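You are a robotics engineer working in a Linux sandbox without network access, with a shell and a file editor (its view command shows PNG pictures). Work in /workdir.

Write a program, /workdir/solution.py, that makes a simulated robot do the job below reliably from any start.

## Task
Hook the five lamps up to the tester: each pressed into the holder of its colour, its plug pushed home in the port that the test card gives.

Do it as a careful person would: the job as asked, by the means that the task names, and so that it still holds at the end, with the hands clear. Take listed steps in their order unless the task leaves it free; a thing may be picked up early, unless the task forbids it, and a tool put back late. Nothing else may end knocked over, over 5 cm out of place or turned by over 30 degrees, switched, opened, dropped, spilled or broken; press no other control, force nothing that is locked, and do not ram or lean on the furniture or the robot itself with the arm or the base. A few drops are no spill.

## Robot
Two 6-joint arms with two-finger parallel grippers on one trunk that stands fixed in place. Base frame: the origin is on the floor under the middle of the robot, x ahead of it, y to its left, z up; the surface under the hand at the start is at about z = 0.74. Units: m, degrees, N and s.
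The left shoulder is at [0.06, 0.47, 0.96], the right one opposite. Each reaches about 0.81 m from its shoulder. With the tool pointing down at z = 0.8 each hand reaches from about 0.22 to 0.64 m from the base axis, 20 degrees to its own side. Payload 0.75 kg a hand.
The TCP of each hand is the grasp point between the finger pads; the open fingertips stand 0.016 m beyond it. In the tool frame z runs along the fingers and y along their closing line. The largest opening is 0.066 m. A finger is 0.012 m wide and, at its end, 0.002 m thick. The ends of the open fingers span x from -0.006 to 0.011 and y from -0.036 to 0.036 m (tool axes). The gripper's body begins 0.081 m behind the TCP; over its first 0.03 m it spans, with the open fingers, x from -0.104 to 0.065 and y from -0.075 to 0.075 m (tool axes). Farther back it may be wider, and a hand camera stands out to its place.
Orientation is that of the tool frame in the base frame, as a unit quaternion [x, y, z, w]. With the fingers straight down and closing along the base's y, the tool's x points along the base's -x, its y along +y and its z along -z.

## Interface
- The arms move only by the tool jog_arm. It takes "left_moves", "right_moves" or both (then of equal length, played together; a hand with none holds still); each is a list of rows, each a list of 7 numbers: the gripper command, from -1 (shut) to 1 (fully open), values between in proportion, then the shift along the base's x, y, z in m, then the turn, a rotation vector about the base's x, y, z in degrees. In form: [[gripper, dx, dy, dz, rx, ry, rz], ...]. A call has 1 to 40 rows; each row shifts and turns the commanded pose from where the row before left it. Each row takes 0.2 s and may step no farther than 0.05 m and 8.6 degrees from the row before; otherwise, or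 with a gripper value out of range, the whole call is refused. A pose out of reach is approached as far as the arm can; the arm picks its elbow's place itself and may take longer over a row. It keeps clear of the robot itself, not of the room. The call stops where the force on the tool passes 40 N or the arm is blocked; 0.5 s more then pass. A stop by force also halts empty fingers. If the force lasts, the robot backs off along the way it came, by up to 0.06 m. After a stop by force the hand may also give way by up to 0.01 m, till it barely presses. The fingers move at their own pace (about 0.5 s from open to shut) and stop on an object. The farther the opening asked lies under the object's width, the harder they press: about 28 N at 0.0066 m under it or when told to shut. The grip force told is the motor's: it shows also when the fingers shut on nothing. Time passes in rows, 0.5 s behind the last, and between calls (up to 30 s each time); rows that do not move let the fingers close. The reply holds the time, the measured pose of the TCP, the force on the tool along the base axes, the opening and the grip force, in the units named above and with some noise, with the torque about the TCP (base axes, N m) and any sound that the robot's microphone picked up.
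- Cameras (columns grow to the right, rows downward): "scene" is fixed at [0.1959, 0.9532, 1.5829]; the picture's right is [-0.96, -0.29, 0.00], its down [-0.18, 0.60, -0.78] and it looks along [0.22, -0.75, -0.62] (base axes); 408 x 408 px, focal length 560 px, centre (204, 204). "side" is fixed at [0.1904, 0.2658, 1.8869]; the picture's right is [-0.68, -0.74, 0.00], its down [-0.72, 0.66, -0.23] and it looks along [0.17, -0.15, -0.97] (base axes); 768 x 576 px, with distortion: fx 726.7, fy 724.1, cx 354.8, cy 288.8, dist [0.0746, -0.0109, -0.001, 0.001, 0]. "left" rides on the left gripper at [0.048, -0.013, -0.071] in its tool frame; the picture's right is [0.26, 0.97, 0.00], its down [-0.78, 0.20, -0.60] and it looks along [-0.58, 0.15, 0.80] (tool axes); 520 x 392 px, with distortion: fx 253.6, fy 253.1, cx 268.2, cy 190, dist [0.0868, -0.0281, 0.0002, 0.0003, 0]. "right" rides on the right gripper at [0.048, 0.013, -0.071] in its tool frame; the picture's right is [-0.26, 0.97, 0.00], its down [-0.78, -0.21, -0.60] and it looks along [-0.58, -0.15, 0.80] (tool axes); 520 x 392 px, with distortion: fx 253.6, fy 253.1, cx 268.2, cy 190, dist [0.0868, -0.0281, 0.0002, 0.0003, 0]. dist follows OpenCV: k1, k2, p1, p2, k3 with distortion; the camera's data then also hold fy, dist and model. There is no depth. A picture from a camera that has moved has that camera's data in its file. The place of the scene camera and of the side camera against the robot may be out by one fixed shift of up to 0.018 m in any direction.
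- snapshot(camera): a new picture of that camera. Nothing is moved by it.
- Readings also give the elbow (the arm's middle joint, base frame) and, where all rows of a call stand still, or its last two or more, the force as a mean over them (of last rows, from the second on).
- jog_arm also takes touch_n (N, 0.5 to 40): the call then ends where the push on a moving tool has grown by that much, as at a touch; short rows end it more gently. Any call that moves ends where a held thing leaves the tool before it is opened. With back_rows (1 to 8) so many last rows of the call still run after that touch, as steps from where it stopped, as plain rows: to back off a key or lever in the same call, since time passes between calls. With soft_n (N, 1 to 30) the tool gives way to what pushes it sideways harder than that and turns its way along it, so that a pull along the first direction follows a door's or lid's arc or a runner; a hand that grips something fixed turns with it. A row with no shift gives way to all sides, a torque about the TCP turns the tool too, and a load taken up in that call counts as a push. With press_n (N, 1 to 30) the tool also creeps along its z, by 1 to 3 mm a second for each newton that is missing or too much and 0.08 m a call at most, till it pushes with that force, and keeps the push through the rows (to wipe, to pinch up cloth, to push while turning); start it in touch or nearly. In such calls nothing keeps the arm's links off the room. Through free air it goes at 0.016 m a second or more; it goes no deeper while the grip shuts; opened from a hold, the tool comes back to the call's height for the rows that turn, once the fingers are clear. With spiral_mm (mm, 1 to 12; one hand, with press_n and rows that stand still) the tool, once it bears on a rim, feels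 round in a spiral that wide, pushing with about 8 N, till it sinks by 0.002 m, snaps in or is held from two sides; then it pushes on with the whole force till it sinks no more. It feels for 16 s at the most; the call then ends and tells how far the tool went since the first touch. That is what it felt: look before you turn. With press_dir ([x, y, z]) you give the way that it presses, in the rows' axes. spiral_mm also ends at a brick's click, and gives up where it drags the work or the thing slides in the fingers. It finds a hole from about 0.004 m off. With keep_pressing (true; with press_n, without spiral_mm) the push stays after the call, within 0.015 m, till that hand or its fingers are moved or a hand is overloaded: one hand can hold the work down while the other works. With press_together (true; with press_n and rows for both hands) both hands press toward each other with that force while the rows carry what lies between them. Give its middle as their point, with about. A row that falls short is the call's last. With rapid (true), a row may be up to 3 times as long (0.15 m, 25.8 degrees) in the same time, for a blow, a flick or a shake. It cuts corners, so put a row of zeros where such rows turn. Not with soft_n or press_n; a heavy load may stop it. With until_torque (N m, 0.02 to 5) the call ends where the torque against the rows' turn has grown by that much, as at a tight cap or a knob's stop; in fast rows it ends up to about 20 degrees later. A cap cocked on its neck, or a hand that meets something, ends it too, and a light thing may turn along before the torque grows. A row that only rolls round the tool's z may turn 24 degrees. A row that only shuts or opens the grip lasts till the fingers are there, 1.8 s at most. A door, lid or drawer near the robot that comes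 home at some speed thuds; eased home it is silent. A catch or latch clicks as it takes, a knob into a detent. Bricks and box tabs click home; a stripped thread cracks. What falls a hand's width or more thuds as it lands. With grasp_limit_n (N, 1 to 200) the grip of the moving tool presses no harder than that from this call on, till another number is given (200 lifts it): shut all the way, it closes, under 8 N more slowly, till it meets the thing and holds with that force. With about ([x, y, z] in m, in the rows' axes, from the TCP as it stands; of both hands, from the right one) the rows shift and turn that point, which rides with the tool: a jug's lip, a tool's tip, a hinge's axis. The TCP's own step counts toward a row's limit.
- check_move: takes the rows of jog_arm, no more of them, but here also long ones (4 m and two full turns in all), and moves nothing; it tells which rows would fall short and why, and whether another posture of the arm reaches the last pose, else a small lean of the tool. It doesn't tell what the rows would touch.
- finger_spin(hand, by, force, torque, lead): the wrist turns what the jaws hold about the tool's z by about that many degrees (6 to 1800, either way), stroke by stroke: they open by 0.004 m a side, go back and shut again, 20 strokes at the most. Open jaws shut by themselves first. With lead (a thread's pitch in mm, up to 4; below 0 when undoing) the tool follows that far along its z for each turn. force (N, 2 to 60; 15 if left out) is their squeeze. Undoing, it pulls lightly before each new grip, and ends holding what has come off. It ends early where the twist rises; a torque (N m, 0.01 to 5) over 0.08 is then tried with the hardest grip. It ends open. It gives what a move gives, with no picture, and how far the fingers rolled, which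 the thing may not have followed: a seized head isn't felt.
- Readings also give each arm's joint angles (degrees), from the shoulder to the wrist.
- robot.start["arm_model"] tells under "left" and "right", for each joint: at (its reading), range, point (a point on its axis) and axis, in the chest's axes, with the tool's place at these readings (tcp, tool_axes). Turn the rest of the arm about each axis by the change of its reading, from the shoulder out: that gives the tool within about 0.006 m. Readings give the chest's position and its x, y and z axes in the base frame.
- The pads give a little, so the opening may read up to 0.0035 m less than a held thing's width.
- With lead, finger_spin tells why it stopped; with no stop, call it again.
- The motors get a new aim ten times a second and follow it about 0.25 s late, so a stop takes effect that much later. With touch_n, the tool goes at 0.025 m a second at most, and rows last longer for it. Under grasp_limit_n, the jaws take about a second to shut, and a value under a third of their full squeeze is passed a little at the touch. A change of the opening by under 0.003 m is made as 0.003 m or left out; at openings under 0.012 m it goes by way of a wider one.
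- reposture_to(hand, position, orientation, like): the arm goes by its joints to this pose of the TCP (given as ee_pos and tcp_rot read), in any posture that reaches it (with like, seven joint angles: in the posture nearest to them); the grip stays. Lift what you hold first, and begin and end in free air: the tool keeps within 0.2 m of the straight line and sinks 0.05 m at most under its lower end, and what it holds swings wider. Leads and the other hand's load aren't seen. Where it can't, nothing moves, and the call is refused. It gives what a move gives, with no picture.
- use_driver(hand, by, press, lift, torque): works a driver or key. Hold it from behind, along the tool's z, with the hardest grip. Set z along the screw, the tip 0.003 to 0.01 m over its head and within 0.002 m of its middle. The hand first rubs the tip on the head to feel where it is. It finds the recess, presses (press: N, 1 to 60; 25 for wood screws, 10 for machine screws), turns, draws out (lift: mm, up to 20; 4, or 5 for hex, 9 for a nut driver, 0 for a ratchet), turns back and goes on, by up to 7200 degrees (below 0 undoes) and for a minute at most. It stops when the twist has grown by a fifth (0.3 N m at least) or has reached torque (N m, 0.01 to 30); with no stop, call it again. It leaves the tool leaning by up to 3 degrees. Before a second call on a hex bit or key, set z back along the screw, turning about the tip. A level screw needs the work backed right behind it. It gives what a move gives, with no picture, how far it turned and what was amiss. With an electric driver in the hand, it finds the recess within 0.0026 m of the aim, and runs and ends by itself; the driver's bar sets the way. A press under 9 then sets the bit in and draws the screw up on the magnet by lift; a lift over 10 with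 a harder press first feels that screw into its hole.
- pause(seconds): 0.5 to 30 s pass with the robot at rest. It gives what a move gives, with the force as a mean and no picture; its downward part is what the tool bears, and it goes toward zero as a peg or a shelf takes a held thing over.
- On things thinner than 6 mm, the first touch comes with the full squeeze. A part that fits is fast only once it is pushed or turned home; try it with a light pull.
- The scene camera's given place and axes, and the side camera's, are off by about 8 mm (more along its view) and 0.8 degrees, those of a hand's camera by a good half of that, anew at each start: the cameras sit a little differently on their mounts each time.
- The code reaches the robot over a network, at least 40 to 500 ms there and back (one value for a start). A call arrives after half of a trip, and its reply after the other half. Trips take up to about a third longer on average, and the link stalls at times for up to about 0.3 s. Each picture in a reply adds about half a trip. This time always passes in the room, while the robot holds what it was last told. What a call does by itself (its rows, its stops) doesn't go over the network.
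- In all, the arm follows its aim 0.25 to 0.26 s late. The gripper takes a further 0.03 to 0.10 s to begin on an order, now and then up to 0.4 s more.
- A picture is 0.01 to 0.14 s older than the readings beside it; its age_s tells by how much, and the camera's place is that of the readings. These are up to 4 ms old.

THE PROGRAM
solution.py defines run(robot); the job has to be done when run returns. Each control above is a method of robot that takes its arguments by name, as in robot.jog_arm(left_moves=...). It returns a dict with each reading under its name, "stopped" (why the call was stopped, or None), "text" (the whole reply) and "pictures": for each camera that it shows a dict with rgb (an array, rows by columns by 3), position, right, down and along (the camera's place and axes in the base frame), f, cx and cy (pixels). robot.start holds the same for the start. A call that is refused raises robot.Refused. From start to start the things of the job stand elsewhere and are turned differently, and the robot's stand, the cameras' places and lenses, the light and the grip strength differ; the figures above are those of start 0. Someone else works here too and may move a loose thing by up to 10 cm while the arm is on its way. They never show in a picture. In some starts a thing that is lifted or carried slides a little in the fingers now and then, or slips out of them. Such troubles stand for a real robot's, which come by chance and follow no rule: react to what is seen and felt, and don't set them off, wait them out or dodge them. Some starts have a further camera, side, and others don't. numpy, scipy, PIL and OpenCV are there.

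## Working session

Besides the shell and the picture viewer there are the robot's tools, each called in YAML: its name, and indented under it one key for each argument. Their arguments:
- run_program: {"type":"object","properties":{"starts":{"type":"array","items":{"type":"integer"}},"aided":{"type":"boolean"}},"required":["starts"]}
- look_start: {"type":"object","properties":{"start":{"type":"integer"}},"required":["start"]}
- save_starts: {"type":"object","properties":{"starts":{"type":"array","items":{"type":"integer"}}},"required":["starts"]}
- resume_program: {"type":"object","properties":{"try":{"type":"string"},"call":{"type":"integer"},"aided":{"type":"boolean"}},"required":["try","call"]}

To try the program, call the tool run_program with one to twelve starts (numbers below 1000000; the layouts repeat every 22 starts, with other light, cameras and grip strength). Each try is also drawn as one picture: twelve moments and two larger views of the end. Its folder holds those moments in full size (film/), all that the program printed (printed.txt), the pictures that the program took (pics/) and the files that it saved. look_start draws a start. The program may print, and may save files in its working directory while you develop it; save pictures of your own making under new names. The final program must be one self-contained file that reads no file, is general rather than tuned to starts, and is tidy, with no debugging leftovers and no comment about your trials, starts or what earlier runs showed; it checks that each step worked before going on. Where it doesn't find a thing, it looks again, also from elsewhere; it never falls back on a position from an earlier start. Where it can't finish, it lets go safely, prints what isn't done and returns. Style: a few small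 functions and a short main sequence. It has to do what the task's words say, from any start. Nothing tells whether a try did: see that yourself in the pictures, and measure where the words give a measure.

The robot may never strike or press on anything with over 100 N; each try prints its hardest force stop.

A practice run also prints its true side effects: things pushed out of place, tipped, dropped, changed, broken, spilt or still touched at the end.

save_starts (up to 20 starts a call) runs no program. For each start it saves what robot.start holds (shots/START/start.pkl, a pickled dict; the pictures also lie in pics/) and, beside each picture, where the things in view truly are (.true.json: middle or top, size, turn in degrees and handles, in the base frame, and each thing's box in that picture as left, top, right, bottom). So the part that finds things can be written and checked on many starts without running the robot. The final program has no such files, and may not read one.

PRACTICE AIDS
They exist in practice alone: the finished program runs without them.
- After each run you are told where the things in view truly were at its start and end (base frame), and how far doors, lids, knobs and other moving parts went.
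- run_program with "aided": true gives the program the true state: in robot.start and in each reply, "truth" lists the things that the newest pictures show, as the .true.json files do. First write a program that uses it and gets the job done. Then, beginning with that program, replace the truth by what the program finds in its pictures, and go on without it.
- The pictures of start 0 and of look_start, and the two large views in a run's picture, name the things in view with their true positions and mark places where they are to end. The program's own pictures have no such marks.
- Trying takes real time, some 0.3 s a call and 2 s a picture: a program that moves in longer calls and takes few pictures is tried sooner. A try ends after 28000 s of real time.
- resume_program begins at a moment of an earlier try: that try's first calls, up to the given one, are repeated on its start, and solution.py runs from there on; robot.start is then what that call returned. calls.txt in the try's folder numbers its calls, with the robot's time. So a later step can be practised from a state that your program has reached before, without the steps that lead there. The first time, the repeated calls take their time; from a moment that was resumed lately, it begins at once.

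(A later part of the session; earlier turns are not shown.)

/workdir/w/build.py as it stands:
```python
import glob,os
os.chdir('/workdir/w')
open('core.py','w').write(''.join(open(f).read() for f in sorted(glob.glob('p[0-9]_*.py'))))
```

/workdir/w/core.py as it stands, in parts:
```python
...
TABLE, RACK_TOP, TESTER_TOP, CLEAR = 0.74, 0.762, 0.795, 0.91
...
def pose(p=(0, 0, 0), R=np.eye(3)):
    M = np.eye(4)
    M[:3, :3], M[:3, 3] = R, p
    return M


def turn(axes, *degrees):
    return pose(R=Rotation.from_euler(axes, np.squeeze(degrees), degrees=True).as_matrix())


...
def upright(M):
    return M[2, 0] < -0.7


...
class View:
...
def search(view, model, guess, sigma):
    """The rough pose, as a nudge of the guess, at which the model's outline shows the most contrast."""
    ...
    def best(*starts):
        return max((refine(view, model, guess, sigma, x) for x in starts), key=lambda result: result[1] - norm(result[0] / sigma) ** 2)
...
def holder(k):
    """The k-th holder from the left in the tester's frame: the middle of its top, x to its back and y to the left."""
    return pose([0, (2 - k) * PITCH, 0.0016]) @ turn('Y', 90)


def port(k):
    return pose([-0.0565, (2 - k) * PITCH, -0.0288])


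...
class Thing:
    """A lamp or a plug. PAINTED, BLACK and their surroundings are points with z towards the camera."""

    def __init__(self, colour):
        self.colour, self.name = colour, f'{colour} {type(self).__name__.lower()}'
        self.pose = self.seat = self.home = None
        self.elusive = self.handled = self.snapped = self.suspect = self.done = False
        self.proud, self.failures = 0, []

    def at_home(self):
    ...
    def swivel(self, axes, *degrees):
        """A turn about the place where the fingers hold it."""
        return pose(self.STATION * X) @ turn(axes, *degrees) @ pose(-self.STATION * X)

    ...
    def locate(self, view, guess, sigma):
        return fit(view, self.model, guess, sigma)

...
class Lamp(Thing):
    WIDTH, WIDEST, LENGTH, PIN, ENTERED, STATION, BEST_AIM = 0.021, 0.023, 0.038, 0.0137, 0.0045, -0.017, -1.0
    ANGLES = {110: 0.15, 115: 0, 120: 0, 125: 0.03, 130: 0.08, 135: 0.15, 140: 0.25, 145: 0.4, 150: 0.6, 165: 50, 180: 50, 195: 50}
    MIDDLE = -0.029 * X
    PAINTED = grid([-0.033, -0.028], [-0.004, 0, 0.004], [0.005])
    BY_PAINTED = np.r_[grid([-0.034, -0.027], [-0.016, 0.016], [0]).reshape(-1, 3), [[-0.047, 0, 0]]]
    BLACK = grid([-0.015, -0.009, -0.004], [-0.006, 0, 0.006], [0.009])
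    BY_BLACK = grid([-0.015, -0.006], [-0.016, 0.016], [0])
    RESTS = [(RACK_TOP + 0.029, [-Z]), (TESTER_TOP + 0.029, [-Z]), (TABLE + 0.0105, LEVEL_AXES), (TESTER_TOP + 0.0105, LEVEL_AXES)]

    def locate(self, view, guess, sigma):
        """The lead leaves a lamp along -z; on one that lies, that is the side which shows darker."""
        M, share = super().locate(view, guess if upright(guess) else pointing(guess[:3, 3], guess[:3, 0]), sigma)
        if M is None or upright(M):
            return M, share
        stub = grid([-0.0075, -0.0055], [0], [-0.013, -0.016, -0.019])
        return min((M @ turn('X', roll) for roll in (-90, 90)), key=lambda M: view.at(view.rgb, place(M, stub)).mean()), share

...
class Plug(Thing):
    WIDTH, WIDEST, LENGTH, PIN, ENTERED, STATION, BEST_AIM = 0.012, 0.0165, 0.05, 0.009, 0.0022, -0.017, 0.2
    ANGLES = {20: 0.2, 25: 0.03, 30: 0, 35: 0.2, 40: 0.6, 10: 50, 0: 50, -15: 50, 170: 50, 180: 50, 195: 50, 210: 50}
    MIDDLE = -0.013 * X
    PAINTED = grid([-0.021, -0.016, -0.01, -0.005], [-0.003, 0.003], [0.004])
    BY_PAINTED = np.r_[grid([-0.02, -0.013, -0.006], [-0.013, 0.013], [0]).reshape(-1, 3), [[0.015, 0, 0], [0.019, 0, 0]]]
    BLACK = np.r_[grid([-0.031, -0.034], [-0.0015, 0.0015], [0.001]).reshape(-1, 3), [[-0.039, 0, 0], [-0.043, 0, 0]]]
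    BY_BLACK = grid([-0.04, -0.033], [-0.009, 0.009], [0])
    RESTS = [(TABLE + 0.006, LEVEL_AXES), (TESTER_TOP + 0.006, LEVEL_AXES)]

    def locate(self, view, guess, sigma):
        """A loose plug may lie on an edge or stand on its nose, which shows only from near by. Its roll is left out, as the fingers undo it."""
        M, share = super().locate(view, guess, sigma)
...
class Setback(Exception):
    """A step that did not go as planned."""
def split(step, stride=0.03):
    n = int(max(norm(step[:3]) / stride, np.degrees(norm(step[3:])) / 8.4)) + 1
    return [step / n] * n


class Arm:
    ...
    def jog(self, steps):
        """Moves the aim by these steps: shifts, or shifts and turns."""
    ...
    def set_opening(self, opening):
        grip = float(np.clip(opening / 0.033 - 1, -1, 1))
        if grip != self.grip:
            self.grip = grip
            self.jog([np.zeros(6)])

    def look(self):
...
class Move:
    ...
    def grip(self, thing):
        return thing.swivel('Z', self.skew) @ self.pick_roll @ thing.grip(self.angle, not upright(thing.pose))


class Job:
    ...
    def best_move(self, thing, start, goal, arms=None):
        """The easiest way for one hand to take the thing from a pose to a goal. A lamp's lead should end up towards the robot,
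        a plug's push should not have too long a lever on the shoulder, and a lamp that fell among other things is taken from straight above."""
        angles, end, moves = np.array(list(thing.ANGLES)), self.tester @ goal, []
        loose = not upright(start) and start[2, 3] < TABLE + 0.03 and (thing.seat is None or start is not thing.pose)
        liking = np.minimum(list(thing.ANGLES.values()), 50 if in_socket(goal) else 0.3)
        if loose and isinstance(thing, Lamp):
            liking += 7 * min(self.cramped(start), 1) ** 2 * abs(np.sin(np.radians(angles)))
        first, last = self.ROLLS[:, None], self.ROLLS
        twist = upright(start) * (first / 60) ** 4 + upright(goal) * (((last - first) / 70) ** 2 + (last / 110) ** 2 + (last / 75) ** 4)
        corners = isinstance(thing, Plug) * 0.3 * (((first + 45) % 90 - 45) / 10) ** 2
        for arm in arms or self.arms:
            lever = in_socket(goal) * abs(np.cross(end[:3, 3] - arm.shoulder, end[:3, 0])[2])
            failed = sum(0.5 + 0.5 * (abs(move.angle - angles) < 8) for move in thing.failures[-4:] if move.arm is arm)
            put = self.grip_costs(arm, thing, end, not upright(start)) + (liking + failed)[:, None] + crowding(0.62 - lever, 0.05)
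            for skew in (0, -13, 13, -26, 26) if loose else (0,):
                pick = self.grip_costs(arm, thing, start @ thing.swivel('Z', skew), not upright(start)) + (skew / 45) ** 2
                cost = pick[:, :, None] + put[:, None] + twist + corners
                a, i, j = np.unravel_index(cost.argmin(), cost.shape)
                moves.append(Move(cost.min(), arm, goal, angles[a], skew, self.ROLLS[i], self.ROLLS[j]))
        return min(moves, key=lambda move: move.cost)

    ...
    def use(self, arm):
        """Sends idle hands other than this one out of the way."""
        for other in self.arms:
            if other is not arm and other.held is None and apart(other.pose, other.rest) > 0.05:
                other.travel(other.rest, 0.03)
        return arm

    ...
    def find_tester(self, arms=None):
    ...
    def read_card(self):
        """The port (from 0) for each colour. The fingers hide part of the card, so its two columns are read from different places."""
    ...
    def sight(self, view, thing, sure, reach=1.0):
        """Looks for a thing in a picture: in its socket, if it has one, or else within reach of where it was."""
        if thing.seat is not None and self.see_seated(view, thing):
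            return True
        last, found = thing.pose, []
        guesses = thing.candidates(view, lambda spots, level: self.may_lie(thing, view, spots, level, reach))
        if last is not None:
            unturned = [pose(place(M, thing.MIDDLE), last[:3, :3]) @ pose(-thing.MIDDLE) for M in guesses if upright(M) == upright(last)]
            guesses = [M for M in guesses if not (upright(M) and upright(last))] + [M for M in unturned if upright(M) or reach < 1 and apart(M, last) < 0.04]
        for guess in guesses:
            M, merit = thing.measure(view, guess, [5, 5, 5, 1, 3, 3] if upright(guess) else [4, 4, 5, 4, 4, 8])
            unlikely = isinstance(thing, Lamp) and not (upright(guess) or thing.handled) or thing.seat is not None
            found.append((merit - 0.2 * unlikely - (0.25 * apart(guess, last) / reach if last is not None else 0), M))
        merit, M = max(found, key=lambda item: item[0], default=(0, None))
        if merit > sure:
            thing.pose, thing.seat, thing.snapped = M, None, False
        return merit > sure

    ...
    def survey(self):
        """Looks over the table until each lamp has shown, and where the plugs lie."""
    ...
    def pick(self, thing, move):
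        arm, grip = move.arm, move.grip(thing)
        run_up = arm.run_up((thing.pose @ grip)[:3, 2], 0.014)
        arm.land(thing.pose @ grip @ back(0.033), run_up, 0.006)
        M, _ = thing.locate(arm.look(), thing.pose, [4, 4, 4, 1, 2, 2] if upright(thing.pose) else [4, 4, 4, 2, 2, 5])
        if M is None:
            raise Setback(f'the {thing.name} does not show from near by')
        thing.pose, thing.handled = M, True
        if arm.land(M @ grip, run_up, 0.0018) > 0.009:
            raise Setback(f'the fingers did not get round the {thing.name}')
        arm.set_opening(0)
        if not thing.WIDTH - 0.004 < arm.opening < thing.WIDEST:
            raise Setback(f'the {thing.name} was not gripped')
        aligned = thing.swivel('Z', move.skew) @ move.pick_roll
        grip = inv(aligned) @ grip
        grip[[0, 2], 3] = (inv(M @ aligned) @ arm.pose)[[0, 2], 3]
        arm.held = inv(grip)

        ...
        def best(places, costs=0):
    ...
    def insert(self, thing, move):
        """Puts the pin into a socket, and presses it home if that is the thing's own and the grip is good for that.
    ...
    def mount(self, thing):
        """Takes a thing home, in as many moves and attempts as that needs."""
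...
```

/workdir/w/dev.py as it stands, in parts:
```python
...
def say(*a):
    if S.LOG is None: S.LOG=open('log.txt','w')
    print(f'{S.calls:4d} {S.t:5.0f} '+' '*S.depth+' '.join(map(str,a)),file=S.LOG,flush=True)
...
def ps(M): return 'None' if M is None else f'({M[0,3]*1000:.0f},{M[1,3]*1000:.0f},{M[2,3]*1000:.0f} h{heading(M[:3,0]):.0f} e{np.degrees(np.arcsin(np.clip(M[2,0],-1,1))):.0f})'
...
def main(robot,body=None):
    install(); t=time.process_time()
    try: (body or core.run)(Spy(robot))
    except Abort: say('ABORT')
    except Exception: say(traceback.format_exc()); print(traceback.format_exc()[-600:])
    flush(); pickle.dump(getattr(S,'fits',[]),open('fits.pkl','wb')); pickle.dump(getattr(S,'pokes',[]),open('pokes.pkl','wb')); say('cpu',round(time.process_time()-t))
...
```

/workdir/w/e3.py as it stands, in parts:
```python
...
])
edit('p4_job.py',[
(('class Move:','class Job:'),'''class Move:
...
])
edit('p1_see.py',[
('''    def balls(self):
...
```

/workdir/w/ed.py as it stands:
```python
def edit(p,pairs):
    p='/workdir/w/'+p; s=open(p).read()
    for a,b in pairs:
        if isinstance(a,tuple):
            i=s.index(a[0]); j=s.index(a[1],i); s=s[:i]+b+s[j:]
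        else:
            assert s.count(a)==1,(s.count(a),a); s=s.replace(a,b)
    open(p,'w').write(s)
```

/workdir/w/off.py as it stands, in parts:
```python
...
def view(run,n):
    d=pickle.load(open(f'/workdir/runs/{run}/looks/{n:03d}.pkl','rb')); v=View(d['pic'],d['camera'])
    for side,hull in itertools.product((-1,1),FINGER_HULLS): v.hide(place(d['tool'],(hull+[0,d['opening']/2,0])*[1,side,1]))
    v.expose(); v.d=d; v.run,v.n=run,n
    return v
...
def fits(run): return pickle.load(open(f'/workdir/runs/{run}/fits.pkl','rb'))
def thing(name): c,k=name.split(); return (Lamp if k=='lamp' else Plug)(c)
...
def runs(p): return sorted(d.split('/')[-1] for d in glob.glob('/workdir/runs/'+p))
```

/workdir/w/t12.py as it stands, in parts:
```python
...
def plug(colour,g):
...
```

View /workdir/w/m2.png

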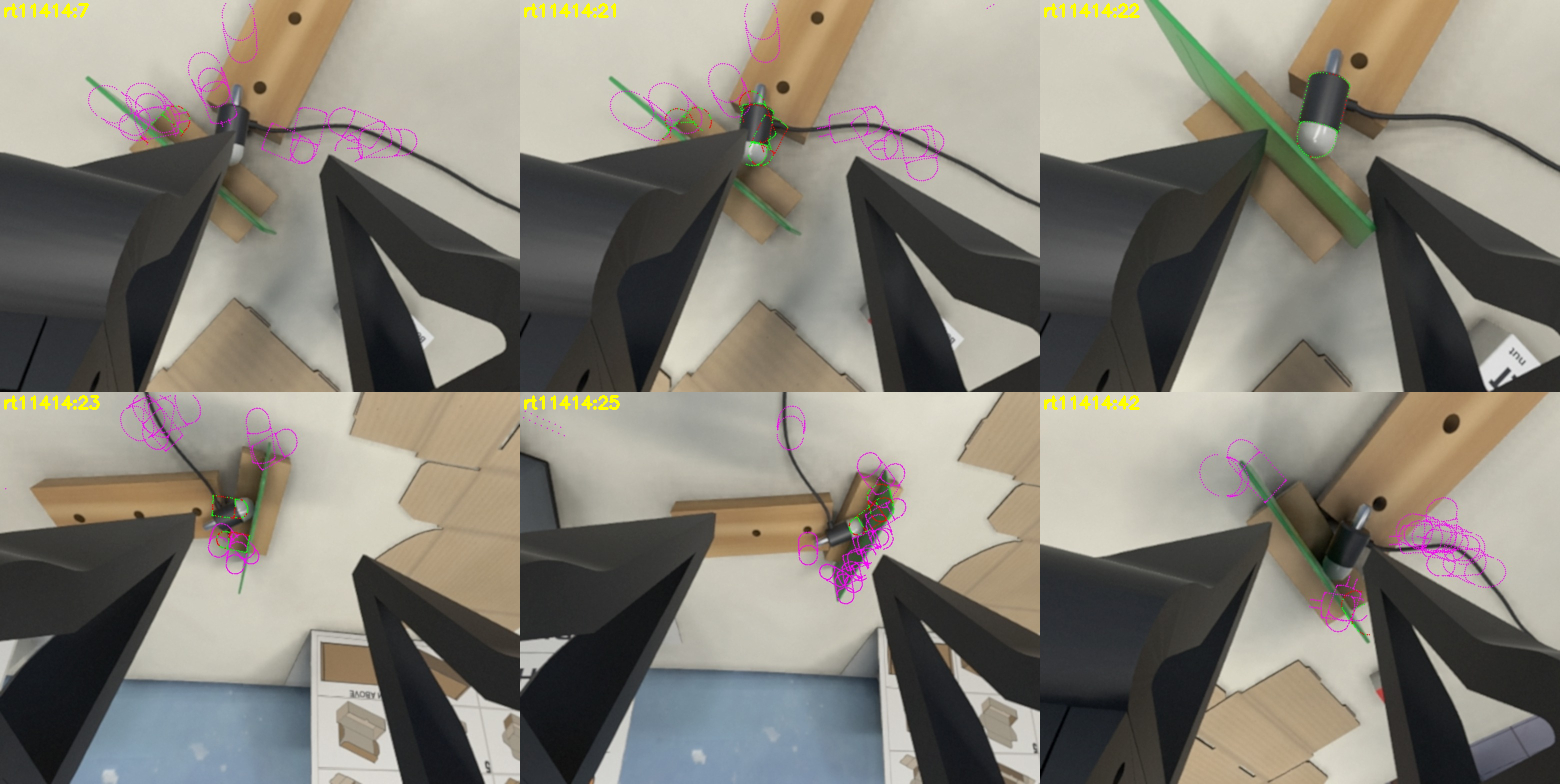

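```bash
cd /workdir && cat > w/t62.py <<'EOF'
from off import *
import collections
F=[f for f in fits('058_start11414') if f[0] in (21,22) and f[4] is not None and f[1]=='white lamp']
for n in (21,22):
    v=view('058_start11414',n); f=max((f for f in F if f[0]==n),key=lambda f:f[5]); t=Lamp('white')
    M,s=t.locate(v,f[4],[2,2,2,2,2,2]); print(n,ps(M),round(s,2),'y axis',M[:3,1].round(2))
sh=collections.defaultdict(list)
for run in runs('05[0248]_*'):
    L=open(f'/workdir/runs/{run}/log.txt').read().split('\n')
    for i,l in enumerate(L):
        if 'land ->' in l and 'w6.0' in l and i+2<len(L) and 'look' in L[i+1]:
            j=i+2; best=None
            while 'fit ' in L[j]:
                m=re.search(r'fit (\w+) (\w+) ([\d.]+) .* e(-?\d+)\)',L[j]); 
                if best is None or float(m[3])>best[0]: best=(float(m[3]),m[2],int(m[4])<-45,m[1])
                j+=1
            ok=any('pick ->' in x for x in L[j:j+4])
            if best: sh[best[1],best[2],ok].append((best[0],best[3],run[-9:]))
    for i,l in enumerate(L):
        m=re.search(r'approach -> .* angle (1[1-9]\d) skew (-?[12]\d) rolls (-?\d+)',l)
        if m and 'lamp' in ' '.join(L[i:i+5]): print(run,l[11:90],[x.split('->')[1] for x in L[i:i+80] if 'see_held' in x][:1])
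for k,v in sorted(sh.items()): print(k,len(v),np.percentile([x[0] for x in v],[5,50]).round(2),sorted(v)[:6])
EOF
cd w && python3 t62.py
```

```text
21 (506,400,772 h-53 e7) 0.79 y axis [ 0.07 -0.1  -0.99]
22 (504,399,770 h-53 e8) 0.84 y axis [-0.09  0.11  0.99]
052_start243  approach -> right cost 5.44 angle 125 skew 26 rolls -90,-60 goal (0,0,2 h0 e-9 [' [-2.3 0.1 -5.6 0.0 25.1 -0.1]']
058_start11414  approach -> left cost 9.85 angle 150 skew 13 rolls -90,0 goal (0,0,2 h0 e-90) []
('lamp', False, False) 2 [0.64 0.74] [(0.63, 'white', 'tart11414'), (0.84, 'white', 'tart11414')]
('lamp', False, True) 1 [0.81 0.81] [(0.81, 'white', '_start243')]
('lamp', True, True) 164 [0.87 0.91] [(0.84, 'green', '_start263'), (0.84, 'green', 'tart11414'), (0.84, 'white', '_start254'), (0.85, 'white', 'start5707'), (0.86, 'green', 'start5707'), (0.86, 'orange', '_start245')]
('plug', False, False) 4 [0.59 0.77] [(0.57, 'white', '_start253'), (0.7, 'white', 'start4606'), (0.84, 'white', '_start253'), (0.88, 'white', '_start252')]
('plug', False, True) 152 [0.76 0.83] [(0.65, 'green', 'start7910'), (0.72, 'red', '_start261'), (0.74, 'green', '_start254'), (0.74, 'orange', 'tart11414'), (0.74, 'white', 'start5707'), (0.75, 'green', '_start253')]
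```

```bash
cd /workdir/w && grep -n "skew" p4_job.py | cut -c1-150 && python3 - <<'EOF'
from ed import edit
edit('p1_see.py',[
("    MIDDLE = -0.029 * X\n","    MIDDLE, PLUMB = -0.029 * X, 'Y'\n"),
("    MIDDLE = -0.013 * X\n","    MIDDLE, PLUMB = -0.013 * X, 'Z'\n"),
('"""A lamp or a plug. PAINTED, BLACK and their surroundings are points with z towards the camera."""',
 '"""A lamp or a plug. PAINTED, BLACK and their surroundings are points with z towards the camera; PLUMB is the axis that is vertical when it lies."""')])
edit('p4_job.py',[
("thing.swivel('Z', self.skew)","thing.swivel(thing.PLUMB, self.skew)"),
("thing.swivel('Z', skew)","thing.swivel(thing.PLUMB, skew)"),
("thing.swivel('Z', move.skew)","thing.swivel(thing.PLUMB, move.skew)"),
('''        M, _ = thing.locate(arm.look(), thing.pose, [4, 4, 4, 1, 2, 2] if upright(thing.pose) else [4, 4, 4, 2, 2, 5])
        if M is None:
            raise Setback(f'the {thing.name} does not show from near by')
''','''        M, share = thing.locate(arm.look(), thing.pose, [4, 4, 4, 1, 2, 2] if upright(thing.pose) else [4, 4, 4, 2, 2, 5])
        if M is None or isinstance(thing, Lamp) and share < 0.7:
            raise Setback(f'the {thing.name} does not show from near by')
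        M = M @ turn('X', 180 * (M[:3, 1] @ thing.pose[:3, 1] < 0))    # the grip was planned for this way up
'''),
('''            found.append((merit - 0.2 * unlikely - (0.25''','''            unlikely |= thing.elusive and thing.colour == 'white' and merit < 0.72
            found.append((merit - 0.2 * unlikely - (0.25''')])
EOF
cd .. && python3 w/build.py && python3 w/lint.py && sed -n '/def lay_out/,/def aim/p' w/p4_job.py | tail -22 && cat > solution.py <<'EOF'
import sys; sys.path.insert(0,'/workdir/w')
import dev, os
from core import *
def body(robot):
    job=Job(robot); job.find_tester(); ports=job.read_card()
    for k,c in enumerate(job.colours): job.lamps[c].home,job.plugs[c].home=holder(k),port(ports[c])
    job.survey(); rng=np.random.default_rng(int(os.getcwd().split('start')[-1]))
    armed=[0]; t0=Arm.travel
    def travel(a,target,*x):
        if armed[0] and a.held is not None:
            armed[0]=0; s=rng.uniform(0.2,1); M=target.copy(); M[:3,3]=a.pose[:3,3]+s*(target-a.pose)[:3,3]; M[2,3]=max(M[2,3],CLEAR)
            t0(a,M); a.set_opening(0.06); a.jog([0*X]*3); a.set_opening(0); dev.say('DROPPED at',dev.ps(a.pose)); raise Setback('dropped')
        return t0(a,target,*x)
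    Arm.travel=travel
    for c in ('white',rng.choice(['orange','red','blue','green'])):
        armed[0]=1; job.mount(job.lamps[c]); dev.say('RESULT',c,job.lamps[c].done)
    job.use(None)
def run(robot): dev.MAXCALLS=330; dev.main(robot,body)
EOF
```

```text
50:    the skew by which the closing fingers turn a thing that lies, and the slant at which the pin meets the socket."""
52:    def __init__(self, cost, arm, goal, angle, skew, pick_roll, put_roll):
53:        self.cost, self.arm, self.goal, self.angle, self.skew = cost, arm, goal, angle, skew
57:        return thing.swivel('Z', self.skew) @ self.pick_roll @ thing.grip(self.angle, not upright(thing.pose))
110:            for skew in (0, -13, 13, -26, 26) if loose else (0,):
111:                pick = self.grip_costs(arm, thing, start @ thing.swivel('Z', skew), not upright(start)) + (skew / 45) ** 2
114:                moves.append(Move(cost.min(), arm, goal, angles[a], skew, self.ROLLS[i], self.ROLLS[j]))
342:            arm.grip = (thing.WIDTH + (0.016, 0.01, 0.022)[len(thing.failures) % 3] + abs(move.skew) / 5000) / 0.033 - 1
372:        aligned = thing.swivel('Z', move.skew) @ move.pick_roll
439:            raise Setback(f'the {thing.name} sits askew in the fingers')
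finger_model unused {'eye'}
read_digits unused {'middle'}
unknown attrs set()
never used set()
1441 lines, longest 190
            return pointing([*home + length * unit(way[:2]), TABLE + 0.006], np.r_[unit(way[:2]), 0])

        def above(spot, height):
            return self.perch([*spot[:2], height], -0.04 * X, [arm], 0.2)

        def onward(M):
            return np.mean([min(self.best_move(plug, M @ plug.swivel('Z', yaw), plug.home).cost, 5) for yaw in (-20, 20)])
        if plug.seat is not None:
            return
        places = [trailing((self.tester @ turn('Z', yaw))[:3, 0], length) for yaw in range(108, 253, 8) for length in (TRAIL, 0.26, 0.2)]
        costs = [self.unfit(plug, M) + above(M[:3, 3], high)[0] + 5 * (TRAIL - norm(M[:2, 3] - home)) for M in places]
        cost, M = min(((costs[i] + onward(places[i]), places[i]) for i in np.argsort(costs)[:20]), key=lambda item: item[0])
        if plug.pose is not None and norm(plug.pose[:2, 3] - home) > TRAIL - 0.03:
            plug.pose = trailing(plug.pose[:2, 3] - home, TRAIL)
        if anyway or plug.pose is None or self.unfit(plug, plug.pose) + onward(plug.pose) > cost + 0.3:
            halfway = (arm.pose + (M if plug.pose is None else plug.pose))[:3, 3] / 2
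            arm.travel(above(halfway, high)[2], 0.03)
            for drawn, lower in ((0, 0), (0, 0.06), (0.15, 0.11), (0.25, 0.205)):
                arm.travel(above(place(M, -drawn * X), high - lower)[2], 0.03)
            plug.pose = M

    def aim(self, thing, move, distance):
```

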